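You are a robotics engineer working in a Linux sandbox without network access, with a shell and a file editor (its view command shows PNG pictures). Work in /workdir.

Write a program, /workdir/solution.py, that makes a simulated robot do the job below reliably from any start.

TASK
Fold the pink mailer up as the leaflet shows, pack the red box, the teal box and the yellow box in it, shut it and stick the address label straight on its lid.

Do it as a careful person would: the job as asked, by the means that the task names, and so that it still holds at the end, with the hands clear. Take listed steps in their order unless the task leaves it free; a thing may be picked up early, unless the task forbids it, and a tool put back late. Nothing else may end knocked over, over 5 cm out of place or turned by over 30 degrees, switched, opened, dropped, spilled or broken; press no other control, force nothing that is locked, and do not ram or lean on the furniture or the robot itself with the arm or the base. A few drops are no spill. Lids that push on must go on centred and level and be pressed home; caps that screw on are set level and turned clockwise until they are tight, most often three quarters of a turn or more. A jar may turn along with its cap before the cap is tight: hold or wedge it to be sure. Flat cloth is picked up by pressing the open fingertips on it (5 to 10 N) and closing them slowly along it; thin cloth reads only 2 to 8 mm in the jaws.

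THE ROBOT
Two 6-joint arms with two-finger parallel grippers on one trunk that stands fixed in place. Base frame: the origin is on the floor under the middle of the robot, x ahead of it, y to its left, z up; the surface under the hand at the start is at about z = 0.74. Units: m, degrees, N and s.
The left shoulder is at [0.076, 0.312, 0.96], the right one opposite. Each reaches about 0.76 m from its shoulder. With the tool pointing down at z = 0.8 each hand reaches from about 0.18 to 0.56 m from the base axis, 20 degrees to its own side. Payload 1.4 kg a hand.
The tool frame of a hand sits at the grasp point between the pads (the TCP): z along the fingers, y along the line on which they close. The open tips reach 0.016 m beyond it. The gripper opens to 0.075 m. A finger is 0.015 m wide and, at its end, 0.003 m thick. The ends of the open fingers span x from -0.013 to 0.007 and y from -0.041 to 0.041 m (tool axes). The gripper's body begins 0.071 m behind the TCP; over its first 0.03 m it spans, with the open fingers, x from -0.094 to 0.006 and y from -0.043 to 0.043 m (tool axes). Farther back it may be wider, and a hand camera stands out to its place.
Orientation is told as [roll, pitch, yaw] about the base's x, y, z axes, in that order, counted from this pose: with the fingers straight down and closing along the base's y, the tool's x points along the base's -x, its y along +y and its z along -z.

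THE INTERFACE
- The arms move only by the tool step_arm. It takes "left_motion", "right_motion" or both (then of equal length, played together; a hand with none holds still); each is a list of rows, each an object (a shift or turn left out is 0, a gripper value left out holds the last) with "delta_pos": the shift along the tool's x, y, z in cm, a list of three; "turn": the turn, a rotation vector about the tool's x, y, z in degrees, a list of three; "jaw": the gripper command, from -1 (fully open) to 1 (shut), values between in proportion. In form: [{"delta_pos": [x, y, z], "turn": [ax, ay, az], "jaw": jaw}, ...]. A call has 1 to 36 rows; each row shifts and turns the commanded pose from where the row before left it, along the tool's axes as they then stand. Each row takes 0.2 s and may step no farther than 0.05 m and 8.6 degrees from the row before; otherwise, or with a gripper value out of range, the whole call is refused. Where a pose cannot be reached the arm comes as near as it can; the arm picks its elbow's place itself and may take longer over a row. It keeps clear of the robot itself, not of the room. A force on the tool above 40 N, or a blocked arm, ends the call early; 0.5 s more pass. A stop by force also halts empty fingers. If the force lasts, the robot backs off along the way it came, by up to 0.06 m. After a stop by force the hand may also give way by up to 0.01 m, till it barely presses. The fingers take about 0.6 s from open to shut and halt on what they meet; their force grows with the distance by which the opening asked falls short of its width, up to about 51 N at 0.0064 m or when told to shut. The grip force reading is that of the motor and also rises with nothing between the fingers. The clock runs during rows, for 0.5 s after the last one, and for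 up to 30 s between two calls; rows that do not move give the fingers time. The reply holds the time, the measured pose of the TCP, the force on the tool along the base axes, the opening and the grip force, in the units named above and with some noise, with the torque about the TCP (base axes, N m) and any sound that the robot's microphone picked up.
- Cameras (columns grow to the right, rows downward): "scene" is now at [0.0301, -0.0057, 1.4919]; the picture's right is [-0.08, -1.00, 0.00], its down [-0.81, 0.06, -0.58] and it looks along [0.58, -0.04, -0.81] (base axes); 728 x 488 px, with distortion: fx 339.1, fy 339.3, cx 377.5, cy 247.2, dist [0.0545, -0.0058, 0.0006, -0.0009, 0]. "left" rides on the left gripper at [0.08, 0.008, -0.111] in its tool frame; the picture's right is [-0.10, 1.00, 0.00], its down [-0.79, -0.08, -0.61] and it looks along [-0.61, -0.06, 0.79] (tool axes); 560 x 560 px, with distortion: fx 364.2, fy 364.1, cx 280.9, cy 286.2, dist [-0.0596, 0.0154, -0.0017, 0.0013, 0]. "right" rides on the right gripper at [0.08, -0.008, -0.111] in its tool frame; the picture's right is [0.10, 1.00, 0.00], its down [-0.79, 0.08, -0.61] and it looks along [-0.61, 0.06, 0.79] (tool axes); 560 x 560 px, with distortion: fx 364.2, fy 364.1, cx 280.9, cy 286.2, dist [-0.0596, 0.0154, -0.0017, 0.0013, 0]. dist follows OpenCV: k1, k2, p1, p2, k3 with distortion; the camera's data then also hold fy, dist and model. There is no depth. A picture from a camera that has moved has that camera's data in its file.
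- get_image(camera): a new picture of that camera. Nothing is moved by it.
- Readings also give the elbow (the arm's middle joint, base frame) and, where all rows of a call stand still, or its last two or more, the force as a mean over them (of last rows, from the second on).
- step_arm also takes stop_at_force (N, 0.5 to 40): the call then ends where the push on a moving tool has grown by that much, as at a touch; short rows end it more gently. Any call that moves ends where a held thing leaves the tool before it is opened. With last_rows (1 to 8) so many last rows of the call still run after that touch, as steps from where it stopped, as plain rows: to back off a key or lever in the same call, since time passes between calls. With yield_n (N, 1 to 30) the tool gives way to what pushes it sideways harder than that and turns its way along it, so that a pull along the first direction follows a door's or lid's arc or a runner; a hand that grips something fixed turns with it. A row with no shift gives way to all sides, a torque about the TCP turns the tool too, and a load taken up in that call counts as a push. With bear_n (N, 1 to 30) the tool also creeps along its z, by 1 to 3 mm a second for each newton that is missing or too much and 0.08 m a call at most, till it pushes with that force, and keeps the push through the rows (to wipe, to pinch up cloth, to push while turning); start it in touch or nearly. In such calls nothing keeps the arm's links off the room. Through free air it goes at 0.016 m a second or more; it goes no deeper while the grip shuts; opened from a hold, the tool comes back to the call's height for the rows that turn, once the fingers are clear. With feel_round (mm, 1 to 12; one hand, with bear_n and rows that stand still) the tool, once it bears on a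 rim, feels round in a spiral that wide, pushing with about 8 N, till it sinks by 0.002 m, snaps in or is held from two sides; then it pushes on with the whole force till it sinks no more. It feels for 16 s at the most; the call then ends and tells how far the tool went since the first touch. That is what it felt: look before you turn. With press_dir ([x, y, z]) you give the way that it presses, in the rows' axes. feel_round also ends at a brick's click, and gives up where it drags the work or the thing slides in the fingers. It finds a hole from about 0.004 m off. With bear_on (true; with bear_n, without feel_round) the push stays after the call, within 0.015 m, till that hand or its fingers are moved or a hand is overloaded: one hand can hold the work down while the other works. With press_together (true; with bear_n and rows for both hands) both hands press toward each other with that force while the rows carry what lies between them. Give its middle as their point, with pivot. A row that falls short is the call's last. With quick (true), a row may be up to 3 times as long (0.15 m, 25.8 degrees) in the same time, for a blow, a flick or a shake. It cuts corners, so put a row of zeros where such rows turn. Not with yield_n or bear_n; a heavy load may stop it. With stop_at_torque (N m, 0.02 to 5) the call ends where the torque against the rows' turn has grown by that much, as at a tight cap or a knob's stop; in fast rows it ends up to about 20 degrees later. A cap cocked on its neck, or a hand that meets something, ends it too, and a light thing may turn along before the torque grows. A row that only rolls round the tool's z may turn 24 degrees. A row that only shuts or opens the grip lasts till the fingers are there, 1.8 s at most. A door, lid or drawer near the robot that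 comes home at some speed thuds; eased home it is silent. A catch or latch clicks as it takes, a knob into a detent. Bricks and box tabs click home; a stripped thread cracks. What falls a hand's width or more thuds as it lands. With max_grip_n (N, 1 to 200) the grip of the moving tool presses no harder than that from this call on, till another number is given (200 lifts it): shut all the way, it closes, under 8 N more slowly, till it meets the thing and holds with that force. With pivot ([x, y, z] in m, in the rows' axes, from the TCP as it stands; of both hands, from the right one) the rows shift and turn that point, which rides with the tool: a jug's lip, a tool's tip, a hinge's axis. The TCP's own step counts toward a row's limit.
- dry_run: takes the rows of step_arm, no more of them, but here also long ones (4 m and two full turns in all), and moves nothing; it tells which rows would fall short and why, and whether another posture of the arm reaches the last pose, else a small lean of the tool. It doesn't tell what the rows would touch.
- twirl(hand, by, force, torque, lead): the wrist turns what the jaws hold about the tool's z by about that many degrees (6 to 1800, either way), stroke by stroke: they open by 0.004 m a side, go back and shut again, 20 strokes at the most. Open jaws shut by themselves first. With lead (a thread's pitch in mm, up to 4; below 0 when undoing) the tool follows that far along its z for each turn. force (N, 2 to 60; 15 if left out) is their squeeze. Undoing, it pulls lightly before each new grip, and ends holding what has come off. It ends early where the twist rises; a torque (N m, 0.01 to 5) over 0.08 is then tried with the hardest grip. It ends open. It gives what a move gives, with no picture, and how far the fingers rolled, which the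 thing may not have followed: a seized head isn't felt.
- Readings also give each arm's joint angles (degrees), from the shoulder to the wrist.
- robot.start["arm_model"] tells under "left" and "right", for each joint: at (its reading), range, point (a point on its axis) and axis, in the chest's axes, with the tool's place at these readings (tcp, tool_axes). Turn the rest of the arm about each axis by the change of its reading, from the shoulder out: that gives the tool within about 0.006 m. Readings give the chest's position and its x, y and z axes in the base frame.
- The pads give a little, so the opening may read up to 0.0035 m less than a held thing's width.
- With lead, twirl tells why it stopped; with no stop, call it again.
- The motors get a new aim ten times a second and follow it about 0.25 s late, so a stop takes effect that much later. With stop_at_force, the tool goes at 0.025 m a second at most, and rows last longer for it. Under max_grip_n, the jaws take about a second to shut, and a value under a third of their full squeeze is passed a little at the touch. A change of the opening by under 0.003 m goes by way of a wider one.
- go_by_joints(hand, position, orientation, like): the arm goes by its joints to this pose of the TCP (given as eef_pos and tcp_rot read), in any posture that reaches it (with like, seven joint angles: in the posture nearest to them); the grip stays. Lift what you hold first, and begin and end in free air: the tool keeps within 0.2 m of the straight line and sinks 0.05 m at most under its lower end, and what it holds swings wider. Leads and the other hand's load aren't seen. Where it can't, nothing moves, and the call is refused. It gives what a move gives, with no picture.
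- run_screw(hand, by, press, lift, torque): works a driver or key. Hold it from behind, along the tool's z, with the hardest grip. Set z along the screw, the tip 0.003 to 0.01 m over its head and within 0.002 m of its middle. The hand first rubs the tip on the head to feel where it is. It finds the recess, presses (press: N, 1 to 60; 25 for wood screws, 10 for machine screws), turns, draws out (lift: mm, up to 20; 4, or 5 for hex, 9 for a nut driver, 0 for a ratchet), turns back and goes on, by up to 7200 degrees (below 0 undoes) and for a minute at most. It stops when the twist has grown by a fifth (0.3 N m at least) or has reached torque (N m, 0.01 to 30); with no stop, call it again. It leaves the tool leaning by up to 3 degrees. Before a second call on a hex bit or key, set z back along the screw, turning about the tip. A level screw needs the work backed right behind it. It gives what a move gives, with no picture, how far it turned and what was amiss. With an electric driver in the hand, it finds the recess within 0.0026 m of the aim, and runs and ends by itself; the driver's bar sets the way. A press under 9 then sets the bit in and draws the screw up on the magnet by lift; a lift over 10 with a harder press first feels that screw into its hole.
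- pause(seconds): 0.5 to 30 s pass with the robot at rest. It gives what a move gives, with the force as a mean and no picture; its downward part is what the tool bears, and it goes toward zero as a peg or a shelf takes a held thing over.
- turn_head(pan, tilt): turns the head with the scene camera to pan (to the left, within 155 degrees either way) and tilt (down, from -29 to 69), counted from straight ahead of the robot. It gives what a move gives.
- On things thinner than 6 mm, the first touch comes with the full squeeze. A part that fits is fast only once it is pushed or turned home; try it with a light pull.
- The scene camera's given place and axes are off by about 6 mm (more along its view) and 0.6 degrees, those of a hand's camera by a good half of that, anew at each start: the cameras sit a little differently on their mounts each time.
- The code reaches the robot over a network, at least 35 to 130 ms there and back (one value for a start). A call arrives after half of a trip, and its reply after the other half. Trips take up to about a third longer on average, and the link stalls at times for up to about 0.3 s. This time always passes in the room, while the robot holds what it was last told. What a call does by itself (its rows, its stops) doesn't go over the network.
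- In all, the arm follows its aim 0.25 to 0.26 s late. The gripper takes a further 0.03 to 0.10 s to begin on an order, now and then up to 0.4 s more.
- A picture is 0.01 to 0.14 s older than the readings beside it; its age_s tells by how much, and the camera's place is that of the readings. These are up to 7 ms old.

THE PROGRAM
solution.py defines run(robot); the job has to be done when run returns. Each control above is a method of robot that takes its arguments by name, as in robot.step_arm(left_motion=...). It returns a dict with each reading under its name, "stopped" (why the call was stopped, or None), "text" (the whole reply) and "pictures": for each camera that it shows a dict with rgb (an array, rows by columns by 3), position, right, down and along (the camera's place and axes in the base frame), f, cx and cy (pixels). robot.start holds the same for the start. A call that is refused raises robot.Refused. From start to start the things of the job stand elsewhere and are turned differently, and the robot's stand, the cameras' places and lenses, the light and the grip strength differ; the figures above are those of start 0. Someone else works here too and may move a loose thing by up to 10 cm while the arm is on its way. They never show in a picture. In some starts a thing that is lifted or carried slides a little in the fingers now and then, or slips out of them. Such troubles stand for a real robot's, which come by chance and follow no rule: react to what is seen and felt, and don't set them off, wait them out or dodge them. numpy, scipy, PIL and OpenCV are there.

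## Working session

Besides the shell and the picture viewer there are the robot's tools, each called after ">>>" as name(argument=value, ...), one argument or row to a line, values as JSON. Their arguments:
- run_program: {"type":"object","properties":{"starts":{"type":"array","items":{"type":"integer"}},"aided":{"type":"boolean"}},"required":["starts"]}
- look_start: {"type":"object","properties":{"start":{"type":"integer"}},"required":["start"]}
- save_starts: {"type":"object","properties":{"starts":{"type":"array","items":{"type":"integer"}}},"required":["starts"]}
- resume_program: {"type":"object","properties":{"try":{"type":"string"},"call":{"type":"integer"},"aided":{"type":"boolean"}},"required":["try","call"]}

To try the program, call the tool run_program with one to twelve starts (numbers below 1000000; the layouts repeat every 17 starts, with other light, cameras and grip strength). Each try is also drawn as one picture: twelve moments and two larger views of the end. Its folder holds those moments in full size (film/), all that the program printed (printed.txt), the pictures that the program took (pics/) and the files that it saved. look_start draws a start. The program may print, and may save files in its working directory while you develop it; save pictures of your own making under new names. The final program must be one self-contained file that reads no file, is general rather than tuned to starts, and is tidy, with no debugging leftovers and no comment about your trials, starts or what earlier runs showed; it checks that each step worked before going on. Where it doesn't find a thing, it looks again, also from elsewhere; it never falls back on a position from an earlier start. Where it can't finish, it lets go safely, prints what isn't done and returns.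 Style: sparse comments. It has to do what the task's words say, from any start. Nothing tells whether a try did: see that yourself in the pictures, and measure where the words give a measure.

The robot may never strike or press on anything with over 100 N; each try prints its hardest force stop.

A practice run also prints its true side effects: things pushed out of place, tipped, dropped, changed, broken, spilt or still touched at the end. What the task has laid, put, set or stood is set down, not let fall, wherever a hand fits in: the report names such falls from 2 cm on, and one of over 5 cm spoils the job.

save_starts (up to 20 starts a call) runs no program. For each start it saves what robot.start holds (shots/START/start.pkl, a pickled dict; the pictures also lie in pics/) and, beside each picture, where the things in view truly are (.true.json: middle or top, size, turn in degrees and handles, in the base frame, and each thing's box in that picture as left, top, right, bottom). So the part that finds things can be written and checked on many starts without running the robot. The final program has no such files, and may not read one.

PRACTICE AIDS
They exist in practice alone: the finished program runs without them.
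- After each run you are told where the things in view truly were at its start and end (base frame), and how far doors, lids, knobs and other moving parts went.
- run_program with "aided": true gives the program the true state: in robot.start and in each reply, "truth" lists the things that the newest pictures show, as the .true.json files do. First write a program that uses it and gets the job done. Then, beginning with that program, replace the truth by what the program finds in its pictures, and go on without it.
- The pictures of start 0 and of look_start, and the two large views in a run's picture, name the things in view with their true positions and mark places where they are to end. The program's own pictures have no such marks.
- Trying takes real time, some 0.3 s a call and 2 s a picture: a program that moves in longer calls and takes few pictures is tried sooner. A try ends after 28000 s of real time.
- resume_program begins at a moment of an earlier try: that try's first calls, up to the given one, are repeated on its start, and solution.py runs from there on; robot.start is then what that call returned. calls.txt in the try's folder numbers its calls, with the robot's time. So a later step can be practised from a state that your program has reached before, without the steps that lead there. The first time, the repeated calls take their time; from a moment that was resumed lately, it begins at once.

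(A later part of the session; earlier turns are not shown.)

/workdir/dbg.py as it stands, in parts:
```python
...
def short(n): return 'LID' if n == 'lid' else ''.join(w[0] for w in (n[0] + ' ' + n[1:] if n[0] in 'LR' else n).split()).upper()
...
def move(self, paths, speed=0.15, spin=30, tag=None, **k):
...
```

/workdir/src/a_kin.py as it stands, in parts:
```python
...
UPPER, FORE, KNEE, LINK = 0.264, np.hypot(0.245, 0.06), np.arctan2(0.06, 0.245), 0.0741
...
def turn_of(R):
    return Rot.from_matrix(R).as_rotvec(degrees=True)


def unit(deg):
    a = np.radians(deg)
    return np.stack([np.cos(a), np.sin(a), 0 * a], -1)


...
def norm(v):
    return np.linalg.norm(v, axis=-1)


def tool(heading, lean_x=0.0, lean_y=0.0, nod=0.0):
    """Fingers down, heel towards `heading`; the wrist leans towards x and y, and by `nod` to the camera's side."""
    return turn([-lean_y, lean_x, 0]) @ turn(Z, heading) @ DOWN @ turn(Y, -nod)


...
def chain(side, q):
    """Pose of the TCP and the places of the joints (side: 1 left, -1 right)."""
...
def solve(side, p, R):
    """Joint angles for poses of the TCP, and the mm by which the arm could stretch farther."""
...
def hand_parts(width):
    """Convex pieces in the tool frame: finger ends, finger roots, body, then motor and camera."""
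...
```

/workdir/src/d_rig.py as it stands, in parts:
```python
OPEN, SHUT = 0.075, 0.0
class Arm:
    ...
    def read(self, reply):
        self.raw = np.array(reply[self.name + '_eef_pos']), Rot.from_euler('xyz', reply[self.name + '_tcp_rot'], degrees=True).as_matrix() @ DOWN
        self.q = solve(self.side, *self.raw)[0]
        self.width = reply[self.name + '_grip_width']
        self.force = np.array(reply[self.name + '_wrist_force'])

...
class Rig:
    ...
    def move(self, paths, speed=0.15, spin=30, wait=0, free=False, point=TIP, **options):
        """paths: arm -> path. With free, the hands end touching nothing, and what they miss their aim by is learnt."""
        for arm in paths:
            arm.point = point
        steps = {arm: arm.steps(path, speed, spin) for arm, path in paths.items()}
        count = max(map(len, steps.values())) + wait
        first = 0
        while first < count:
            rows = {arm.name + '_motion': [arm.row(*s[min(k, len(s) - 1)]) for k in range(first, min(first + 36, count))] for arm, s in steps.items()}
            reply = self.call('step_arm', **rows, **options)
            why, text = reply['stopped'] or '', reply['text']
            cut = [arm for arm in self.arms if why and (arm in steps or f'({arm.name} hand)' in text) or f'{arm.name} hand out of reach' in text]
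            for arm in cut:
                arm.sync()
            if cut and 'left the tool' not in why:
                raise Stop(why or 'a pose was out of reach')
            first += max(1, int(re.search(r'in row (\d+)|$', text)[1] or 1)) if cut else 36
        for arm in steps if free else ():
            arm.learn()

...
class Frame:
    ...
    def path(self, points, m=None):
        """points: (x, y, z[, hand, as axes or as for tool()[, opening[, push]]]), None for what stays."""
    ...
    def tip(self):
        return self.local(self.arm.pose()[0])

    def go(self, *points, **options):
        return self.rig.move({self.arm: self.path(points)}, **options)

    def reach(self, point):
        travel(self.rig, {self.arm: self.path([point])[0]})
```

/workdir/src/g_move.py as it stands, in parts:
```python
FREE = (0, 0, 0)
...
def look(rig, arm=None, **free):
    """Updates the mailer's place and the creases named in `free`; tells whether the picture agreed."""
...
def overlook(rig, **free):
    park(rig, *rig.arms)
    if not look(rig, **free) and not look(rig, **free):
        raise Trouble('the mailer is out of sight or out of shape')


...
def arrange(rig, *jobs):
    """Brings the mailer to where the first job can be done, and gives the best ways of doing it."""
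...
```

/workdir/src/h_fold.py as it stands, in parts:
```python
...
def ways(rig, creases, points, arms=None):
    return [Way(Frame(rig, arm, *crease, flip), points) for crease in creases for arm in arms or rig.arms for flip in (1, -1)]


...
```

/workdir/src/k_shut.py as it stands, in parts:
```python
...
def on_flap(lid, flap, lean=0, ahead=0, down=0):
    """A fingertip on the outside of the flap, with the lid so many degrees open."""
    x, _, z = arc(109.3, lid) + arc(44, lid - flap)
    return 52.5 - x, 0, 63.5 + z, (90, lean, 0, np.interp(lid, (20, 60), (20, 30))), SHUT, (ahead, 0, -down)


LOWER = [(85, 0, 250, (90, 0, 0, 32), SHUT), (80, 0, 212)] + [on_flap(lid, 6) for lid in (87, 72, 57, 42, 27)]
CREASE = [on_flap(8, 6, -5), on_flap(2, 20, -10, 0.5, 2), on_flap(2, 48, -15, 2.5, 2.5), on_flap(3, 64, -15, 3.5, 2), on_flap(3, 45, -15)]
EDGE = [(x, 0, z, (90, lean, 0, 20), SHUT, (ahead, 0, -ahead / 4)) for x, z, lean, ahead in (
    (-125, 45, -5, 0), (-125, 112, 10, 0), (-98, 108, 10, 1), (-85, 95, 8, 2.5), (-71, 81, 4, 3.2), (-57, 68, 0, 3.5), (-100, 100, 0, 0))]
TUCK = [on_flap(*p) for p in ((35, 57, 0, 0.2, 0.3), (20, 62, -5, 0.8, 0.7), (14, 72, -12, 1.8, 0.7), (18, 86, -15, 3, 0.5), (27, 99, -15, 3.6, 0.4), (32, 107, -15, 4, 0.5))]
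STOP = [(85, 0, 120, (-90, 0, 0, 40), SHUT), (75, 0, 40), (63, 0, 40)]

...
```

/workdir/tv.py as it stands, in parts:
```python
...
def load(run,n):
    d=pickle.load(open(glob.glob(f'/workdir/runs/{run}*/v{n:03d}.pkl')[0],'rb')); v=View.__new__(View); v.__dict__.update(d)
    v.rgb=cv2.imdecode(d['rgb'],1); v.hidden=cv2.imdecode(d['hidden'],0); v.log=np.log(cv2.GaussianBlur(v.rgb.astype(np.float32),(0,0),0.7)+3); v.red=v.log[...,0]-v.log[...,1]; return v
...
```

>>> resume_program(
  try="070_start11",
  call=343,
  aided=true,
)

```text
start 11: the program ran to its end; ended at 592 s after 21 calls; force stops 0; side effects: gift mailer back is still touched; gift mailer flap is still touched; picture: runs/074_start11/film.png
truly, at the start (base frame, m): pink mailer middle [0.423, 0.003, 0.741], turned -123.0 degrees; red box middle [0.363, 0.278, 0.759], turned 95.0 degrees; pink mailer inside top [0.426, 0.001, 0.742], turned -123.0 degrees; teal box middle [0.447, 0.285, 0.76], turned 95.0 degrees; yellow box middle [0.532, 0.292, 0.759], turned 95.0 degrees; address label middle [0.436, -0.399, 0.815], turned -88.0 degrees; pink mailer right front ear middle [0.289, -0.045, 0.741], turned to -0.0 degrees (shut 90.0, open 0.0); pink mailer right wall top middle [0.337, -0.127, 0.741], turned to 0.0 degrees (shut 90.0, open 0.0); pink mailer right outer wall middle [0.356, -0.099, 0.741], turned to -0.0 degrees (shut 90.0, open 0.0); pink mailer right inner wall middle [0.319, -0.154, 0.741], turned to 0.0 degrees (shut 90.0, open 0.0); pink mailer front wall middle [0.351, 0.051, 0.741], turned to 0.0 degrees (shut 90.0, open 0.0); pink mailer right back ear middle [0.432, -0.139, 0.741], turned to 0.0 degrees (shut 90.0, open 0.0); pink mailer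 back wall middle [0.496, -0.045, 0.741], turned to -0.0 degrees (shut 90.0, open 0.0); pink mailer left front ear middle [0.414, 0.144, 0.741], turned to -0.0 degrees (shut 90.0, open 0.0); pink mailer right lid wing middle [0.51, -0.181, 0.741], turned to 0.0 degrees (shut 90.0, open 0.0); pink mailer left outer wall middle [0.49, 0.105, 0.741], turned to -0.0 degrees (shut 90.0, open 0.0)
truly, at the end (base frame, m): pink mailer middle [0.366, -0.005, 0.741], turned -83.0 degrees; red box middle [0.341, -0.006, 0.751], turned 97.0 degrees; yellow box middle [0.393, 0.026, 0.751], turned 96.0 degrees; address label middle [0.436, -0.399, 0.815], turned -88.0 degrees; pink mailer back wall middle [0.421, 0.002, 0.772], turned to 90.8 degrees (shut 90.0, open 0.0); pink mailer tuck flap middle [0.317, -0.012, 0.882], turned to 43.8 degrees (shut 90.0, open 0.0); pink mailer lid middle [0.382, -0.003, 0.842], turned to 43.6 degrees (shut 90.0, open 0.0); pink mailer front wall middle [0.311, -0.012, 0.772], turned to 91.0 degrees (shut 90.0, open 0.0); pink mailer right inner wall middle [0.377, -0.09, 0.772], turned to 87.6 degrees (shut 90.0, open 0.0); pink mailer right wall top middle [0.377, -0.093, 0.803], turned to 91.7 degrees (shut 90.0, open 0.0); pink mailer right lid wing middle [0.376, -0.087, 0.827], turned to 91.0 degrees (shut 90.0, open 0.0); pink mailer right outer wall middle [0.377, -0.096, 0.772], turned to 89.6 degrees (shut 90.0, open 0.0); pink mailer left inner wall middle [0.355, 0.08, 0.773], turned to 90.2 degrees (shut 90.0, open 0.0); pink mailer left wall top middle [0.355, 0.083, 0.803], turned to 89.1 degrees (shut 90.0, open 0.0); pink mailer right front ear middle [0.347, -0.097, 0.77], turned to 89.5 degrees (shut 90.0, open 0.0);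 purple gift board middle [0.447, 0.285, 0.745], turned 95.0 degrees
truly, parts that move: pink mailer right front ear turns from 90 (shut) to 0 (open) degrees: -0 at the start, -0 to 89.5 on the way, 89.5 at the end; pink mailer right wall top turns from 90 (shut) to 0 (open) degrees: 0 at the start, 0 to 91.7 on the way, 91.7 at the end; pink mailer right outer wall turns from 90 (shut) to 0 (open) degrees: -0 at the start, -0 to 89.6 on the way, 89.6 at the end; pink mailer right inner wall turns from 90 (shut) to 0 (open) degrees: 0 at the start, 0 to 87.6 on the way, 87.6 at the end; pink mailer front wall turns from 90 (shut) to 0 (open) degrees: 0 at the start, 0 to 91 on the way, 91 at the end; pink mailer right back ear turns from 90 (shut) to 0 (open) degrees: 0 at the start, 0 to 89.5 on the way, 89.5 at the end; pink mailer back wall turns from 90 (shut) to 0 (open) degrees: -0 at the start, -0 to 90.9 on the way, 90.8 at the end; pink mailer left front ear turns from 90 (shut) to 0 (open) degrees: -0 at the start, -0 to 89.5 on the way, 89.5 at the end
resumed after wing_r
goal [365 0 10] -2.8 12.84 12
carry left [-58 45 0] -1 (0, 0, 100, (90, 0, 0), 0.05) 25
   look 86 [-0.5 -0.4 0.8] B92 LID-2 F-1 91 0.61
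led      l c [-9 54 34] d [0 -3 -2] w 1.3 F [-2 1 1] | M364,-6,9 BW90
   look 87 [-0.9 -4.1 -0.5] B91 LID-3 F-1 495 0.95
   ways (np.int64(1), np.int64(3)) 11.2
!! room left -2 None
   look 88 [1.4 -4.5 -0.3] B91 LID-3 F-1 121 0.77
lower    l c [-86 0 129] d [2 -1 4] w 0 F [0 0 0] | M364,-6,9/1 LID61 TF7
   look 89 [-1.1 4.7 0.8] B90 LID62 F4 119 0.89
away     l c [-128 3 112] d [0 0 0] w 0 F [-1 0 -1] | M364,-6,8 BW91 LID50 TF21
edge     l c [-98 0 108] d [-3 -2 3] w 0 F [-3 2 1] | M365,-6,8 BW91 LID47 TF32
   >> ['right hand out of reach, approached as far as the arm can: row 1 (row 1: the arm would meet the other arm; short by 0.008 m and 2.0 degrees)']
TROUBLE a pose was out of reach
```

```bash
cd /workdir && cp body.py body_full.py && cat > body.py <<'E'
def run(robot):
    rig = Rig(robot); rs = np.random.RandomState(1); data = []
    L, Rr = rig.left, rig.right
    def rand(side): return tool(rs.choice([0, 90 * -side, 45 * -side, 90 * -side]), rs.uniform(-25, 15), side * rs.uniform(-10, 30), rs.uniform(0, 40))
    for k in range(12):
        try:
            rig.move({L: [(np.array([0.3, 0.33, 0.92]), tool(0), 0.0)]}, speed=0.2, spin=38)
            rig.move({Rr: [(np.array([rs.uniform(0.3, 0.38), rs.uniform(-0.06, 0.02), rs.uniform(0.86, 0.9)]), rand(-1), 0.0)]}, speed=0.2, spin=38)
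        except Stop as e:
            print('stop', e); continue
        for j in range(25):
            R1 = rand(1); goal = Rr.sent[0] + rs.uniform([-0.16, -0.06, -0.1], [0.12, 0.02, 0.08]); start = goal + [0, 0.3, 0]
            p0, R0 = L.sent
            rows = [{'delta_pos': (R0.T @ (start - p0) * 100).tolist(), 'turn': turn_of(R0.T @ R1).tolist()}] + [{'delta_pos': (R1.T @ [0, -1, 0]).tolist()}] * 35
            try: r = robot.dry_run(left_motion=rows)
            except robot.Refused as e: print(e); continue
            data.append((start, R1, Rr.sent, Rr.raw, r['text']))
    pickle.dump(data, open('guard.pkl', 'wb')); print(len(data), data[0][4][:600])
E
./mk
```

```text
05:30:38
```

>>> run_program(
  starts=[11],
)

```text
start 11: the program ran to its end; ended at 76 s after 324 calls; force stops 0; side effects: none; picture: runs/075_start11/film.png
truly, at the start (base frame, m): pink mailer middle [0.423, 0.003, 0.741], turned -123.0 degrees; red box middle [0.363, 0.278, 0.759], turned 95.0 degrees; pink mailer inside top [0.426, 0.001, 0.742], turned -123.0 degrees; teal box middle [0.447, 0.285, 0.76], turned 95.0 degrees; yellow box middle [0.532, 0.292, 0.759], turned 95.0 degrees; address label middle [0.436, -0.399, 0.815], turned -88.0 degrees; pink mailer right front ear middle [0.289, -0.045, 0.741], turned to -0.0 degrees (shut 90.0, open 0.0); pink mailer right wall top middle [0.337, -0.127, 0.741], turned to 0.0 degrees (shut 90.0, open 0.0); pink mailer right outer wall middle [0.356, -0.099, 0.741], turned to -0.0 degrees (shut 90.0, open 0.0); pink mailer right inner wall middle [0.319, -0.154, 0.741], turned to 0.0 degrees (shut 90.0, open 0.0); pink mailer front wall middle [0.351, 0.051, 0.741], turned to 0.0 degrees (shut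 90.0, open 0.0); pink mailer right back ear middle [0.432, -0.139, 0.741], turned to 0.0 degrees (shut 90.0, open 0.0); pink mailer back wall middle [0.496, -0.045, 0.741], turned to -0.0 degrees (shut 90.0, open 0.0); pink mailer left front ear middle [0.414, 0.144, 0.741], turned to -0.0 degrees (shut 90.0, open 0.0); pink mailer right lid wing middle [0.51, -0.181, 0.741], turned to 0.0 degrees (shut 90.0, open 0.0); pink mailer left outer wall middle [0.49, 0.105, 0.741], turned to -0.0 degrees (shut 90.0, open 0.0)
truly, at the end (base frame, m): pink mailer middle [0.423, 0.003, 0.741], turned -123.0 degrees; red box middle [0.363, 0.278, 0.759], turned 95.0 degrees; pink mailer inside top [0.426, 0.001, 0.742], turned -123.0 degrees; teal box middle [0.447, 0.285, 0.76], turned 95.0 degrees; yellow box middle [0.532, 0.292, 0.759], turned 95.0 degrees; pink mailer right front ear middle [0.289, -0.045, 0.741], turned to -0.0 degrees (shut 90.0, open 0.0); pink mailer front wall middle [0.351, 0.051, 0.741], turned to 0.0 degrees (shut 90.0, open 0.0); pink mailer right outer wall middle [0.356, -0.099, 0.741], turned to -0.0 degrees (shut 90.0, open 0.0); pink mailer right wall top middle [0.337, -0.127, 0.741], turned to 0.0 degrees (shut 90.0, open 0.0); pink mailer right inner wall middle [0.319, -0.154, 0.741], turned to 0.0 degrees (shut 90.0, open 0.0); pink mailer right back ear middle [0.432, -0.139, 0.741], turned to 0.0 degrees (shut 90.0, open 0.0); purple gift board middle [0.447, 0.285, 0.745], turned 95.0 degrees; pink mailer back wall middle [0.496, -0.045, 0.741], turned to -0.0 degrees (shut 90.0, open 0.0); pink mailer left front ear middle [0.414, 0.144, 0.741], turned to -0.0 degrees (shut 90.0, open 0.0); pink mailer left outer wall middle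 [0.49, 0.105, 0.741], turned to -0.0 degrees (shut 90.0, open 0.0); pink mailer left wall top middle [0.508, 0.132, 0.741], turned to 0.0 degrees (shut 90.0, open 0.0)
truly, parts that move: pink mailer right front ear turns from 90 (shut) to 0 (open) degrees: -0 at the start, -0 to -0 on the way, -0 at the end; pink mailer right wall top turns from 90 (shut) to 0 (open) degrees: 0 at the start, 0 to 0 on the way, 0 at the end; pink mailer right outer wall turns from 90 (shut) to 0 (open) degrees: -0 at the start, -0 to -0 on the way, -0 at the end; pink mailer right inner wall turns from 90 (shut) to 0 (open) degrees: 0 at the start, 0 to 0 on the way, 0 at the end; pink mailer front wall turns from 90 (shut) to 0 (open) degrees: 0 at the start, 0 to 0 on the way, 0 at the end; pink mailer right back ear turns from 90 (shut) to 0 (open) degrees: 0 at the start, 0 to 0 on the way, 0 at the end; pink mailer back wall turns from 90 (shut) to 0 (open) degrees: -0 at the start, -0 to -0 on the way, -0 at the end; pink mailer left front ear turns from 90 (shut) to 0 (open) degrees: -0 at the start, -0 to -0 on the way, -0 at the end
300 left hand would fall short: row 23, 24, 25, 26, 27, 28, 29, 30, 31, 32, 33, 34, 35, 36 (row 23: the arm would meet the other arm; short by 0.008 m and 0.0 degrees; another posture of the arm reaches the last pose)
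```

```bash
cd /workdir && cp body_full.py body.py && cat > tmp/guard.py <<'E'
exec(open('/workdir/tv.py').read())
D=pickle.load(open('/workdir/runs/075_start11/guard.pkl','rb'))
B=[];none=[]
for start,R1,sent,raw,t in D:
    m=re.search(r'\(row (\d+): ([^;]*); short by ([\d.]+) m and ([\d.]+)',t)
    if m and 'other arm' in m[2] and int(m[1])>1: B.append((start-Y*(0.01*(int(m[1])-1)-0.005),R1,sent,raw,float(m[3])))
    elif not m: none.append((start-Y*0.35,R1,sent,raw))
print(len(B),len(none),np.round([b[4] for b in B[:30]],3))
def pts(side,p,R):
    q=solve(side,p,R)[0]; j=chain(side,q)[2]
    return dict(tcp=p,wr=j[3],w2=j[2],el=j[1],mid=p-R@[0,0,.0831],b=p-R@[0.044,0,.085],b0=p-R@[0,0,0.1662],cam=p+R@[.08,0,-.111])
def seg(a,b,c,d):
    t=np.linspace(0,1,21)[:,None]; return norm((a+(b-a)*t)[:,None]-(c+(d-c)*t)).min()
for which in (2,3):
  P=[(pts(1,b[0],b[1]),pts(-1,*b[which])) for b in B]
  segs=[('tcp','tcp'),('wr','wr'),('w2','w2'),('tcp','wr'),('wr','w2'),('w2','el'),('b','wr'),('b','b'),('cam','cam'),('tcp','b0'),('mid','mid')]
  for i,s in enumerate(segs):
    for u in segs[i:]:
        d=np.array([min(seg(l[s[0]],l[s[1]],r[u[0]],r[u[1]]),seg(l[u[0]],l[u[1]],r[s[0]],r[s[1]])) for l,r in P])*1000
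        pc=np.percentile(d,[0,5,20,50,80,100])
        if pc[2]-pc[0]<18: print(which,s,u,pc.round())
E
python3 tmp/guard.py
```

```text
220 26 [0.008 0.011 0.005 0.005 0.008 0.008 0.011 0.011 0.009 0.004 0.01  0.011 0.011 0.011 0.011 0.009 0.005 0.009 0.007 0.009 0.011 0.008 0.005 0.005 0.004 0.008 0.007 0.009 0.008 0.01 ]
2 ('wr', 'wr') ('wr', 'w2') [117. 124. 134. 144. 168. 220.]
2 ('wr', 'wr') ('b', 'wr') [ 86.  94. 103. 118. 136. 161.]
2 ('wr', 'wr') ('b', 'b') [ 86.  95. 104. 119. 138. 162.]
2 ('wr', 'w2') ('wr', 'w2') [117. 124. 134. 144. 168. 220.]
2 ('wr', 'w2') ('b', 'wr') [ 86.  94. 103. 118. 136. 161.]
2 ('wr', 'w2') ('b', 'b') [ 86.  95. 103. 119. 138. 162.]
3 ('wr', 'wr') ('b', 'wr') [ 86.  93. 102. 118. 136. 161.]
3 ('wr', 'wr') ('b', 'b') [ 86.  93. 102. 119. 138. 163.]
3 ('wr', 'w2') ('b', 'wr') [ 86.  93. 102. 118. 136. 161.]
3 ('wr', 'w2') ('b', 'b') [ 86.  93. 102. 119. 138. 163.]
```

```bash
cd /workdir && cat > tmp/guard2.py <<'E'
exec(open('/workdir/tmp/guard.py').read().split('for which')[0])
pl=np.array([b[0] for b in B])*1000; Rl=np.array([b[1] for b in B]); pr=np.array([b[2][0] for b in B])*1000; Rr=np.array([b[2][1] for b in B])
def gap(x):
    S=x.reshape(-1,3); c=np.c_[S[:,0],0*S[:,0],S[:,1]]
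    a=c@Rl.transpose(0,2,1)+pl[:,None]; b=c@Rr.transpose(0,2,1)+pr[:,None]
    return (norm(a[:,:,None]-b[:,None])-S[:,2][:,None]-S[:,2]).min((1,2))
rs=np.random.RandomState(0)
base=np.array([(-44,-166,60),(-44,-90,60),(80,-115,35),(-10,-20,25),(-44,-230,50),(-70,-80,40),(-10,-85,40),(30,-120,20)],float)
for K in (2,3,4,5,6,8):
    best=min((least_squares(lambda x:np.r_[gap(x),0.02*(x-base[:K].ravel())],base[:K].ravel()+rs.randn(K*3)*8,loss='soft_l1',f_scale=4) for _ in range(6)),key=lambda r:r.cost)
    print(K,best.x.reshape(-1,3).round().tolist(),np.percentile(gap(best.x),[0,5,25,75,95,100]).round())
E
python3 tmp/guard2.py
```

```text
220 26 [0.008 0.011 0.005 0.005 0.008 0.008 0.011 0.011 0.009 0.004 0.01  0.011 0.011 0.011 0.011 0.009 0.005 0.009 0.007 0.009 0.011 0.008 0.005 0.005 0.004 0.008 0.007 0.009 0.008 0.01 ]
2 [[-50.0, -181.0, 73.0], [-60.0, -20.0, 25.0]] [-30. -24.  -9.  11.  31.  44.]
3 [[-51.0, -186.0, 74.0], [-63.0, -21.0, 24.0], [31.0, 25.0, 13.0]] [-29. -24.  -8.   9.  30.  43.]
4 [[-54.0, -197.0, 74.0], [-71.0, -61.0, 18.0], [88.0, -64.0, 24.0], [-37.0, 41.0, 26.0]] [-43. -23.  -7.   7.  29.  45.]
5 [[-54.0, -157.0, 61.0], [-50.0, -15.0, 23.0], [3.0, 9.0, -75.0], [71.0, 34.0, 8.0], [-51.0, -202.0, 73.0]] [-31. -22.  -9.   9.  30.  46.]
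6 [[-53.0, -179.0, 68.0], [-66.0, -48.0, 15.0], [96.0, -79.0, 9.0], [-29.0, 49.0, 26.0], [-56.0, -211.0, 72.0], [-55.0, -140.0, -5.0]] [-42. -20.  -8.   7.  33.  49.]
8 [[-36.0, -195.0, 54.0], [-51.0, -76.0, 10.0], [92.0, -58.0, 26.0], [-31.0, 45.0, 25.0], [-54.0, -203.0, 75.0], [-81.0, -29.0, 15.0], [-5.0, -57.0, 3.0], [21.0, -120.0, 9.0]] [-40. -22.  -7.   7.  26.  40.]
```

```bash
cd /workdir && cat > tmp/guard3.py <<'E'
exec(open('/workdir/tmp/guard.py').read().split('for which')[0])
P=[(pts(1,b[0],b[1]),pts(-1,*b[2])) for b in B]
def line(p,names,n): return np.concatenate([np.linspace(p[a],p[b],n) for a,b in zip(names,names[1:])])
N=['el','w2','wr','b','tcp']
d=np.array([[[seg(l[a],l[b],r[c],r[e]) for c,e in zip(N,N[1:])] for a,b in zip(N,N[1:])] for l,r in P])*1000
print(d.min(0).round()); print(np.percentile(d,10,axis=0).round())
def gap(x): return (d-x[:,None]-x).min((1,2))
r=least_squares(gap,[50,55,50,30.],loss='soft_l1',f_scale=4); print(r.x.round(),np.percentile(gap(r.x),[0,5,25,75,95,100]).round())
g=gap(r.x)
for k in np.r_[np.argsort(-g)[:10],np.argsort(g)[:6]]:
    l,rr=P[k]; print(round(g[k]),((l['wr']-rr['wr'])*1000).round(),((l['tcp']-rr['tcp'])*1000).round(),'zl',B[k][1][:,2].round(1),'xl',B[k][1][:,0].round(1),'zr',B[k][2][1][:,2].round(1),'xr',B[k][2][1][:,0].round(1))
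E
python3 tmp/guard3.py
```

```text
220 26 [0.008 0.011 0.005 0.005 0.008 0.008 0.011 0.011 0.009 0.004 0.01  0.011 0.011 0.011 0.011 0.009 0.005 0.009 0.007 0.009 0.011 0.008 0.005 0.005 0.004 0.008 0.007 0.009 0.008 0.01 ]
[[ 69. 119. 101. 101.]
 [ 69. 117.  90.  86.]
 [106.  86.  35.  27.]
 [107.  86.  31.   3.]]
[[155. 145. 139. 148.]
 [141. 128. 104. 100.]
 [132. 102.  64.  55.]
 [142. 101.  53.  32.]]
[-19.  70.  33.   6.] [-31. -18.  -8.  12.  40.  58.]
58 [-86. 204.  -6.] [-120.   92.  -40.] zl [-0.1  0.  -1. ] xl [-1.  -0.   0.1] zr [-0.1  0.8 -0.5] xr [-0.1 -0.6 -0.8]
55 [ 66. 198.  52.] [ 68. 106.  77.] zl [ 0.1 -0.7 -0.7] xl [ 0.1  0.7 -0.7] zr [ 0.1  0.3 -1. ] xr [ 0.  -1.  -0.3]
54 [-102.  157.  -72.] [-118.   65.  -74.] zl [ 0.2 -0.4 -0.9] xl [-0.7  0.6 -0.4] zr [ 0.1  0.5 -0.8] xr [ 0.1 -0.8 -0.5]
52 [-108.  147.  -89.] [-135.   46.  -88.] zl [-0.1 -0.5 -0.8] xl [-0.   0.8 -0.5] zr [ 0.1  0.5 -0.8] xr [ 0.1 -0.8 -0.5]
51 [-15. 200. -57.] [-104.   86.  -77.] zl [-0.1 -0.5 -0.9] xl [-0.1  0.9 -0.5] zr [ 0.3  0.6 -0.7] xr [ 0.2 -0.8 -0.6]
50 [-44. 175. -92.] [-125.  114.  -98.] zl [-0.2 -0.4 -0.9] xl [-0.1  0.9 -0.4] zr [ 0.3  0.5 -0.8] xr [ 0.1 -0.9 -0.5]
49 [-102.  189.  -33.] [-61.  83. -78.] zl [ 0.3  0.  -0.9] xl [-0.9  0.  -0.3] zr [-0.1  0.8 -0.5] xr [-0.1 -0.6 -0.8]
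49 [-48. 183. -95.] [-79.  92. -97.] zl [-0.1 -0.5 -0.9] xl [-0.1  0.9 -0.5] zr [ 0.1  0.5 -0.8] xr [ 0.1 -0.8 -0.5]
48 [ 88. 179.  28.] [59. 89. 50.] zl [-0.1 -0.7 -0.7] xl [-0.   0.7 -0.7] zr [ 0.1  0.3 -1. ] xr [ 0.  -1.  -0.3]
44 [-43. 170. -61.] [-103.  112.  -70.] zl [-0.1 -0.4 -0.9] xl [-0.   0.9 -0.4] zr [ 0.3  0.5 -0.8] xr [ 0.1 -0.9 -0.5]
-31 [-43. 146.  17.] [ 54. -45.   6.] zl [ 0.5 -0.6 -0.6] xl [-0.4  0.4 -0.8] zr [-0.1  0.8 -0.5] xr [-0.1 -0.6 -0.8]
-25 [ 30. 139. -15.] [-56. -18. -18.] zl [ 0.1 -0.6 -0.8] xl [-0.8  0.5 -0.4] zr [ 0.3  0.6 -0.7] xr [ 0.2 -0.8 -0.6]
-22 [-58. 100. -18.] [-32.  30.  -8.] zl [ 0.6 -0.4 -0.7] xl [-0.5  0.6 -0.6] zr [ 0.3  0.5 -0.8] xr [ 0.1 -0.9 -0.5]
-22 [-43. 108. -17.] [-21. -44. -15.] zl [ 0.1 -0.7 -0.7] xl [ 0.   0.7 -0.7] zr [ 0.1  0.6 -0.8] xr [-0.7 -0.5 -0.5]
-22 [-40. 111.  78.] [ -2. 104.  72.] zl [ 0.2 -0.  -1. ] xl [-1.  -0.  -0.2] zr [-0.3  0.3 -0.9] xr [-0.1 -1.  -0.3]
-21 [82. 80. 30.] [-22.  10.   7.] zl [-0.1 -0.2 -1. ] xl [-0.7  0.7 -0.1] zr [ 0.3  0.6 -0.7] xr [ 0.2 -0.8 -0.6]
```

```bash
cd /workdir && cat > tmp/guard4.py <<'E'
exec(open('/workdir/tmp/guard.py').read().split('for which')[0])
pl=np.array([b[0] for b in B])*1000; Rl=np.array([b[1] for b in B]); pr=np.array([b[2][0] for b in B])*1000; Rr=np.array([b[2][1] for b in B])
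def gap(x,soft=3):
    S=x.reshape(-1,4); c=S[:,:3]
    a=c@Rl.transpose(0,2,1)+pl[:,None]; b=(c*[1,sg,1])@Rr.transpose(0,2,1)+pr[:,None]
    d=(norm(a[:,:,None]-b[:,None])-S[:,3][:,None]-S[:,3]).reshape(len(a),-1); m=d.min(1)
    return m-soft*np.log(np.exp(-(d-m[:,None])/soft).sum(1))
rs=np.random.RandomState(0)
for sg in (1,-1):
  for K in (3,5):
    res=[]
    for _ in range(14):
        x0=np.c_[rs.uniform(-130,90,K),rs.uniform(-40,40,K),rs.uniform(-220,0,K),np.full(K,45)].ravel()
        x=least_squares(lambda x:np.r_[gap(x,15),0.03*(x-x0)],x0,max_nfev=30).x
        res.append(least_squares(lambda x:np.r_[gap(x,1),0.02*(x-x0)],x,loss='soft_l1',f_scale=4,max_nfev=40))
    best=min(res,key=lambda r:r.cost)
    print(sg,K,best.x.reshape(-1,4).round().tolist(),np.percentile(gap(best.x,1),[0,5,25,75,95,100]).round())
E
timeout 500 python3 tmp/guard4.py
```

```text
220 26 [0.008 0.011 0.005 0.005 0.008 0.008 0.011 0.011 0.009 0.004 0.01  0.011 0.011 0.011 0.011 0.009 0.005 0.009 0.007 0.009 0.011 0.008 0.005 0.005 0.004 0.008 0.007 0.009 0.008 0.01 ]
1 3 [[-51.0, 2.0, -187.0, 73.0], [-65.0, -11.0, -50.0, 19.0], [-37.0, 89.0, 34.0, 22.0]] [-38. -20.  -7.   9.  23.  43.]
1 5 [[-106.0, -7.0, -72.0, 15.0], [-88.0, -63.0, -125.0, 13.0], [-46.0, 60.0, -56.0, 23.0], [-68.0, 1.0, -214.0, 61.0], [39.0, 18.0, -92.0, 38.0]] [-37. -19.  -6.   5.  17.  37.]
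-1 3 [[-72.0, 33.0, -148.0, 34.0], [-52.0, -8.0, -204.0, 72.0], [-70.0, -26.0, -52.0, 25.0]] [-39. -20.  -7.   6.  18.  39.]
-1 5 [[-111.0, -147.0, -208.0, -23.0], [-86.0, -12.0, -47.0, 22.0], [-25.0, -62.0, -81.0, 13.0], [-53.0, 27.0, -200.0, 72.0], [-84.0, 63.0, -94.0, 5.0]] [-37. -15.  -6.   5.  15.  39.]
```

```bash
cd /workdir && cat > tmp/guard5.py <<'E'
exec(open('/workdir/col.py').read())
exec(open('/workdir/tmp/guard.py').read().split('for which')[0].split('\n',1)[1])
def surf(V):
    out=[]
    for s in ConvexHull(V).simplices:
        a,b,c=V[s]; n=int(max(norm(a-b),norm(a-c),norm(b-c))/9)+1
        out+=[a+(b-a)*i/n+(c-a)*j/n for i in range(n+1) for j in range(n+1-i)]
    return np.unique((np.array(out)/4).round(),axis=0)*4
HP=[P*1000 for P in hand_parts(0)]
G={'fing':np.vstack([surf(P) for P in HP[:6]]),'body':surf(HP[6]),'motor':surf(HP[7]),'cam':np.vstack([surf(HP[8]),surf(HP[9])])}
T={k:cKDTree(v) for k,v in G.items()}
d=np.array([[[T[b].query((G[a]@R1.T+p*1000-s[0]*1000)@s[1])[0].min() for b in G] for a in G] for p,R1,s,*_ in B])
print(list(G)); print(d.min(0).round()); print(np.percentile(d,10,axis=0).round()); m=d.min((1,2)); print(np.percentile(m,[0,5,25,50,75,95,100]).round())
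f=lambda x:(d-x[:,None]-x).min((1,2)); r=least_squares(f,np.full(4,20.),loss='soft_l1',f_scale=4); print(r.x.round(),np.percentile(f(r.x),[0,5,25,50,75,95,100]).round())
k=d.reshape(len(d),-1).argmin(1)
for i in np.unique(k): print(list(G)[i//4],list(G)[i%4],(k==i).sum(),np.percentile(m[k==i],[0,25,50,75,100]).round())
E
timeout 500 python3 tmp/guard5.py
```

```text
220 26 [0.008 0.011 0.005 0.005 0.008 0.008 0.011 0.011 0.009 0.004 0.01  0.011 0.011 0.011 0.011 0.009 0.005 0.009 0.007 0.009 0.011 0.008 0.005 0.005 0.004 0.008 0.007 0.009 0.008 0.01 ]
['fing', 'body', 'motor', 'cam']
[[ 0.  0.  0.  1.]
 [ 0.  0.  0.  1.]
 [ 0.  0.  3.  1.]
 [ 1.  1. 21. 14.]]
[[ 1.  1.  2. 23.]
 [ 1.  1.  1. 32.]
 [ 2.  1. 26. 64.]
 [27. 31. 60. 96.]]
[ 0.  0.  1.  1. 13. 39. 53.]
[1. 2. 2. 1.] [-3. -3. -2. -2.  9. 36. 50.]
fing fing 37 [ 0.  0.  1.  1. 23.]
fing body 51 [ 0.  1.  1.  5. 39.]
fing motor 9 [ 0.  0.  1.  2. 10.]
fing cam 4 [ 1.  1.  1.  7. 25.]
body fing 50 [ 0.  1.  2. 17. 46.]
body body 40 [ 0.  1.  3. 19. 52.]
body motor 6 [ 0.  0.  1. 13. 21.]
body cam 2 [1. 1. 1. 1. 1.]
motor fing 7 [ 0.  1.  2. 16. 47.]
motor body 8 [ 0. 16. 26. 33. 53.]
motor cam 1 [1. 1. 1. 1. 1.]
cam fing 3 [ 1.  1.  1.  7. 14.]
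cam body 2 [ 1.  4.  8. 11. 14.]
```

```bash
cd /workdir && cat > tmp/guard6.py <<'E'
exec(open('/workdir/tmp/guard.py').read().split('for which')[0])
def fr(side,p,R):
    q=solve(side,p,R)[0]; j=chain(side,q)[2]; l=(j[3]-j[2])/LINK; n=unit(-side*q[0]+90)*side
    z=R[:,2]; ax=np.cross(l,n)*side   # swing axis
    f=(j[2]-j[1])/FORE
    return [(p*1000,R*[1,side,1]),(j[3]*1000,np.c_[l,n,ax]),(j[3]*1000,np.c_[z,np.cross(ax,z)*side,ax]),(j[2]*1000,np.c_[f,n,np.cross(f,n)*side])]
FL=[fr(1,b[0],b[1]) for b in B]; FR=[fr(-1,*b[2]) for b in B]
A=[[ (np.array([f[k][0] for f in F]),np.array([f[k][1] for f in F])) for k in range(4)] for F in (FL,FR)]
def gap(x,kinds,soft):
    S=x.reshape(-1,4); a,b=(np.stack([F[k][0]+F[k][1]@s[:3] for k,s in zip(kinds,S)],1) for F in A)
    d=(norm(a[:,:,None]-b[:,None])-S[:,3][:,None]-S[:,3]).reshape(len(a),-1); m=d.min(1)
    return m-soft*np.log(np.exp(-(d-m[:,None])/soft).sum(1))
rs=np.random.RandomState(0)
for kinds in ((0,1),(0,2),(0,3),(0,0,1,1),(0,0,2,2)):
    res=[]
    for _ in range(12):
        x0=np.concatenate([np.r_[rs.uniform([-80,-10,-200],[20,10,0]) if k==0 else rs.uniform(-70,70,3),45] for k in kinds])
        x=least_squares(lambda x:np.r_[gap(x,kinds,15),0.03*(x-x0)],x0,max_nfev=30).x
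        res.append(least_squares(lambda x:np.r_[gap(x,kinds,1),0.02*(x-x0)],x,loss='soft_l1',f_scale=4,max_nfev=40))
    best=min(res,key=lambda r:r.cost)
    print(kinds,best.x.reshape(-1,4).round().tolist(),np.percentile(gap(best.x,kinds,1),[0,5,25,75,95,100]).round())
E
timeout 500 python3 tmp/guard6.py
```

```text
220 26 [0.008 0.011 0.005 0.005 0.008 0.008 0.011 0.011 0.009 0.004 0.01  0.011 0.011 0.011 0.011 0.009 0.005 0.009 0.007 0.009 0.011 0.008 0.005 0.005 0.004 0.008 0.007 0.009 0.008 0.01 ]
(0, 1) [[-80.0, -6.0, -54.0, 19.0], [-23.0, 31.0, 29.0, 80.0]] [-38. -19.  -8.   7.  19.  31.]
(0, 2) [[-47.0, 7.0, -189.0, 79.0], [120.0, -40.0, -3.0, 21.0]] [-30. -21.  -8.   8.  21.  37.]
(0, 3) [[-82.0, -31.0, -61.0, 28.0], [34.0, 27.0, 12.0, 84.0]] [-43. -25.  -8.  10.  21.  32.]
(0, 0, 1, 1) [[-77.0, -19.0, -58.0, 21.0], [-90.0, 53.0, -79.0, -4.0], [6.0, 13.0, 50.0, 48.0], [-60.0, 29.0, 21.0, 77.0]] [-35. -11.  -5.   4.  14.  43.]
(0, 0, 2, 2) [[-27.0, 98.0, -63.0, 24.0], [-95.0, -1.0, -57.0, 14.0], [92.0, -34.0, 33.0, 17.0], [-24.0, 26.0, 44.0, 64.0]] [-21. -13.  -5.   5.  14.  54.]
```

```bash
cd /workdir && python3 - <<'E'
p='/workdir/src/k_shut.py'; s=open(p).read()
s=s.replace("(90, lean, 0, 20), SHUT, (ahead, 0, -ahead / 4))","(90, lean, 0, 32), SHUT, (ahead, 0, -ahead / 4))")
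s=s.replace("(-125, 45, -5, 0), (-125, 112, 10, 0), (-98, 108, 10, 1), (-85, 95, 8, 2.5), (-71, 81, 4, 3.2), (-57, 68, 0, 3.5), (-100, 100, 0, 0))","(-122, 45, 0, 0), (-122, 112, 7, 0), (-98, 108, 7, 1), (-85, 95, 4, 2.5), (-71, 81, 0, 3.2), (-57, 68, -4, 3.5), (-100, 100, 0, 0))")
s=s.replace("(90, lean, 0, np.interp(lid, (20, 60), (20, 30)))","(90, lean, 0, 30)").replace("(-90, 0, 0, 40), SHUT), (75","(-90, 0, 0, 44), SHUT), (75")
open(p,'w').write(s)
p='/workdir/src/d_rig.py'; s=open(p).read()
s=s.replace("""            cut = [arm for arm in self.arms if why and (arm in steps or f'({arm.name} hand)' in text) or f'{arm.name} hand out of reach' in text]
""","""            short = {name: float(by) for name, by in re.findall(r'(\\w+) hand out of reach.*?short by ([\\d.]+)', text)}
            cut = [arm for arm in self.arms if why and (arm in steps or f'({arm.name} hand)' in text) or short.get(arm.name, 0) > 0.012]
            for arm in self.arms:
                arm.lost |= arm.name in short
""")
open(p,'w').write(s)
E
./mk 070
```

```text
070_start11 {'prepare': 45, 'fix': 82, 'tuck_flap': 99, 'back_wall': 138, 'ears_l': 162, 'ears_r': 178, 'side_r': 214, 'whites': 246, 'teal': 265, 'yellow': 283, 'red': 299, 'wing_l': 326, 'wing_r': 343}
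05:37:55
```

>>> resume_program(
  try="070_start11",
  call=343,
  aided=true,
)

```text
start 11: the program ran to its end; ended at 621 s after 40 calls; force stops 0; side effects: none; picture: runs/076_start11/film.png
truly, at the start (base frame, m): pink mailer middle [0.423, 0.003, 0.741], turned -123.0 degrees; red box middle [0.363, 0.278, 0.759], turned 95.0 degrees; pink mailer inside top [0.426, 0.001, 0.742], turned -123.0 degrees; teal box middle [0.447, 0.285, 0.76], turned 95.0 degrees; yellow box middle [0.532, 0.292, 0.759], turned 95.0 degrees; address label middle [0.436, -0.399, 0.815], turned -88.0 degrees; pink mailer right front ear middle [0.289, -0.045, 0.741], turned to -0.0 degrees (shut 90.0, open 0.0); pink mailer right wall top middle [0.337, -0.127, 0.741], turned to 0.0 degrees (shut 90.0, open 0.0); pink mailer right outer wall middle [0.356, -0.099, 0.741], turned to -0.0 degrees (shut 90.0, open 0.0); pink mailer right inner wall middle [0.319, -0.154, 0.741], turned to 0.0 degrees (shut 90.0, open 0.0); pink mailer front wall middle [0.351, 0.051, 0.741], turned to 0.0 degrees (shut 90.0, open 0.0); pink mailer right back ear middle [0.432, -0.139, 0.741], turned to 0.0 degrees (shut 90.0, open 0.0); pink mailer back wall middle [0.496, -0.045, 0.741], turned to -0.0 degrees (shut 90.0, open 0.0); pink mailer left front ear middle [0.414, 0.144, 0.741], turned to -0.0 degrees (shut 90.0, open 0.0); pink mailer right lid wing middle [0.51, -0.181, 0.741], turned to 0.0 degrees (shut 90.0, open 0.0); pink mailer left outer wall middle [0.49, 0.105, 0.741], turned to -0.0 degrees (shut 90.0, open 0.0)
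truly, at the end (base frame, m): address label middle [0.436, -0.399, 0.815], turned -88.0 degrees; purple gift board middle [0.447, 0.285, 0.745], turned 95.0 degrees; pink mailer left lid wing middle [0.38, 0.058, 0.817], turned to 91.5 degrees (shut 90.0, open 0.0); pink mailer left wall top middle [0.385, 0.064, 0.803], turned to 89.1 degrees (shut 90.0, open 0.0); label feeder middle [0.479, -0.398, 0.777], turned -88.0 degrees; pink mailer tuck flap middle [0.32, -0.021, 0.857], turned to 59.1 degrees (shut 90.0, open 0.0); pink mailer lid middle [0.39, -0.025, 0.835], turned to 52.5 degrees (shut 90.0, open 0.0); pink mailer front wall middle [0.325, -0.021, 0.772], turned to 91.2 degrees (shut 90.0, open 0.0); yellow polishing cloth middle [0.59, 0.477, 0.757], its own corners [[0.492, 0.499, 0.741], [0.532, 0.48, 0.742], [0.667, 0.432, 0.741], [0.653, 0.562, 0.741]], 27% lying open; pink mailer right wall top middle [0.375, -0.113, 0.803], turned to 91.7 degrees (shut 90.0, open 0.0)
truly, parts that move: pink mailer right front ear turns from 90 (shut) to 0 (open) degrees: -0 at the start, -0 to 89.5 on the way, 89.5 at the end; pink mailer right wall top turns from 90 (shut) to 0 (open) degrees: 0 at the start, 0 to 91.7 on the way, 91.7 at the end; pink mailer right outer wall turns from 90 (shut) to 0 (open) degrees: -0 at the start, -0 to 89.6 on the way, 89.6 at the end; pink mailer right inner wall turns from 90 (shut) to 0 (open) degrees: 0 at the start, 0 to 87.6 on the way, 87.6 at the end; pink mailer front wall turns from 90 (shut) to 0 (open) degrees: 0 at the start, 0 to 91.3 on the way, 91.2 at the end; pink mailer right back ear turns from 90 (shut) to 0 (open) degrees: 0 at the start, 0 to 89.5 on the way, 89.5 at the end; pink mailer back wall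 turns from 90 (shut) to 0 (open) degrees: -0 at the start, -0 to 91.2 on the way, 91.2 at the end; pink mailer left front ear turns from 90 (shut) to 0 (open) degrees: -0 at the start, -0 to 89.5 on the way, 89.5 at the end
resumed after wing_r
goal [365 -20 -10] 0 14 12
carry left [-58 -45 0] -1 (0, 0, 100, (90, 0, 0), 0.05) 25
   look 86 [1.6 -1.5 -0.1] B91 LID-0 F-0 70 0.93
led      l c [-13 -34 34] d [0 -2 -2] w 1.3 F [0 0 1] | M364,-22,-11/1 BW90
   look 87 [-0.9 -1.5 -0.5] B90 LID-1 F-0 455 0.88
   ways (np.int64(2), np.int64(0)) 14
!! room right -1 None
   look 88 [0.9 3.3 0.4] B90 LID-1 F-0 140 0.78
lower    r c [-86 0 129] d [3 1 4] w 0 F [2 1 1] | M363,-22,-11/10 LID57 TF6
   look 89 [-13.1 -28.7 -1.8] B90 LID61 F7 69 0.5
away     r c [-125 -1 112] d [0 0 0] w 0 F [-1 -1 -1] | M359,-21,-8 BW91 LID51 TF28
edge     r c [-98 0 108] d [-2 -1 -3] w 0 F [-3 0 1] | M360,-21,-7 BW91 LID46 TF44
edge     r c [-85 0 95] d [4 -1 -4] w 0 F [-1 -1 2] | M361,-21,-7 BW91 LID38 TF75
edge     r c [-71 0 81] d [10 -2 -2] w 0 F [-2 0 1] | M361,-22,-6 BW91 LID35 TF98
edge     r c [-57 0 68] d [14 -1 -1] w 0 F [-2 0 1] | M361,-23,-5 BW91 LID34 TF117
edge     r c [-100 0 100] d [0 -3 -4] w 0 F [0 1 0] | M362,-23,-4 BW91 LID40 TF59
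away     r c [-63 0 135] d [0 0 0] w 0 F [-1 -1 0] | M362,-24,-4 BW91 LID40 TF60
tuck     r c [-78 0 110] d [1 -1 0] w 0 F [1 0 1] | M362,-24,-4 BW91 LID52 TF61
tuck     r c [-83 0 71] d [1 -2 1] w 0 F [0 0 1] | M362,-24,-4 BW91 LID67 TF68
tuck     r c [-77 0 53] d [4 -2 2] w 0 F [-1 0 1] | M362,-24,-4 BW91 LID79 TF72
tuck     r c [-68 0 56] d [7 -1 3] w 0 F [0 0 0] | M362,-24,-4 BW91 LID79 TF88
tuck     r c [-58 0 71] d [2 -2 1] w 0 F [-4 -1 0] | M363,-24,-3 BW91 LID72 TF96
tuck     r c [-52 0 79] d [-2 -4 -1] w 0 F [-4 -1 -1] | M364,-26,-1 BW91 LID68 TF98
enter    r c [-54 0 63] d [-2 -4 1] w 0 F [-4 -1 3] | M365,-26,-1 BW91 LID74 TF94
off      r c [-72 0 70] d [-3 -1 2] w 0 F [0 0 -1] | M365,-26,-1 BW91 LID69 TF70
off      r c [-75 0 140] d [-1 0 4] w 0 F [-1 -1 -1] | M365,-26,-1 BW91 LID51 TF59
above    r c [-35 0 100] d [-3 0 3] w 0 F [1 0 1] | M377,-26,-2 BW91 LID66 TF59
press    r c [-35 0 64] d [-11 -6 -4] w 0 F [-1 -1 2] | M378,-26,-2 BW91 LID87 TF59
press    r c [-35 0 64] d [-16 -14 -15] w 0 F [0 1 1] | M378,-26,-2 BW91 LID87 TF61
off      r c [-35 0 140] d [-3 3 3] w 0 F [0 0 -1] | M380,-24,-3 BW91 LID52 TF59
   look 90 [14.6 -4.7 7.1] B91 LID89 F87 435 0.95
== shut: call 389 t 620.5 view 90 M380,-24,-3 LID52 TF59
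```

```bash
cd /workdir && python3 - <<'E'
p='/workdir/src/k_shut.py'; s=open(p).read()
a=s.index("EDGE = ")
s=s[:a]+'''EDGE = [(x, 12, z, (90, lean, 0, 32), SHUT, (ahead, 0, -ahead / 4)) for x, z, lean, ahead in (
    (-122, 45, 0, 0), (-122, 112, 7, 0), (-98, 108, 7, 1), (-85, 95, 4, 1.7), (-71, 81, 0, 2), (-57, 68, -4, 2.2), (-100, 100, 0, 0))]
TUCK = [on_flap(*p) for p in ((37, 55, 0, 0.2, 0.3), (25, 65, -5, 1, 0.5), (22, 85, -12, 2, 0.3), (28, 99, -15, 2.6, 0.2), (35, 108, -15, 3, 0.2))]
STOP = [(85, -15, 120, (-80, 0, 0, 44), SHUT), (75, -15, 40), (63, -15, 40)]


def shut_job(rig):
    return [ways(rig, [(0, 0, 0)], LOWER + CREASE + EDGE + TUCK), ways(rig, [(0, 0, 0)], STOP)]


def shut(rig):
    work, hold = arrange(rig, shut_job(rig))
    m, stop = work.frame, hold.frame

    def backed(points, speed=0.06, **options):
        rig.move({m.arm: m.path(points), stop.arm: stop.path([(*STOP[2], None, None, (-max(0, p[5][0] - 1), 0, 0)) for p in points])}, speed=speed, **options)
    m.reach(LOWER[0])
    look(rig, m.arm)
    m.go(LOWER[1], speed=0.08, free=True)
    m.go(*LOWER[2:], speed=0.08, tag='lower')
    rig.mailer.update(lid=150 - rig.mailer['back'], flap=6)
    stop.reach(STOP[0])
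    look(rig, stop.arm, lid=5, flap=5)
    stop.go(STOP[1], speed=0.08, free=True)
    stop.go(STOP[2], speed=0.04)
    backed(CREASE)
    m.go(*EDGE[:2], free=True, tag='away')
    backed(EDGE[2:-1], tag='edge')
    backed(EDGE[-1:])
    m.go((-108, 0, 110), (-100, 0, 150), on_flap(50, 55), free=True, tag='away')
    backed(TUCK, speed=0.1, tag='tuck')
    x, _, z, hand = TUCK[-1][:4]
    ahead = 3
    for _ in range(4):
        miss = x - m.tip()[0] + stop.tip()[0] - STOP[2][0]
        if miss < 2:
            break
        ahead += miss / 8
        backed([(x, 0, z, None, None, (ahead, 0, -0.2))], tag='more')
    m.go((x - 2, 0, 66, None, None, (ahead, 0, -0.5)), (-72, 0, 68, None, None, FREE), speed=0.12, tag='enter')
    rig.move({m.arm: m.path([(-75, 0, 140)]), stop.arm: stop.path([(*STOP[1], None, None, FREE)])}, speed=0.06, tag='off')
    m.go((-25, 0, 140, (90, 0, 0, 20)), (-25, 0, 110), tag='above')
    m.go((-25, 0, 64, None, None, (0, 0, -3)), speed=0.05, tag='press')
    m.go((-25, 0, 64, None, None, (0, 0, -7)), speed=0.05, tag='press')
    m.go((-25, 0, 66, None, None, FREE), (-25, 0, 140), speed=0.05, tag='off')
    stop.go(STOP[0])
    rig.mailer.update(lid=180 - rig.mailer['back'], flap=90)
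    overlook(rig, lid=6)
'''
open(p,'w').write(s)
E
./mk 070
```

```text
070_start11 {'prepare': 45, 'fix': 82, 'tuck_flap': 99, 'back_wall': 138, 'ears_l': 162, 'ears_r': 178, 'side_r': 214, 'whites': 246, 'teal': 265, 'yellow': 283, 'red': 299, 'wing_l': 326, 'wing_r': 343}
05:43:49
```

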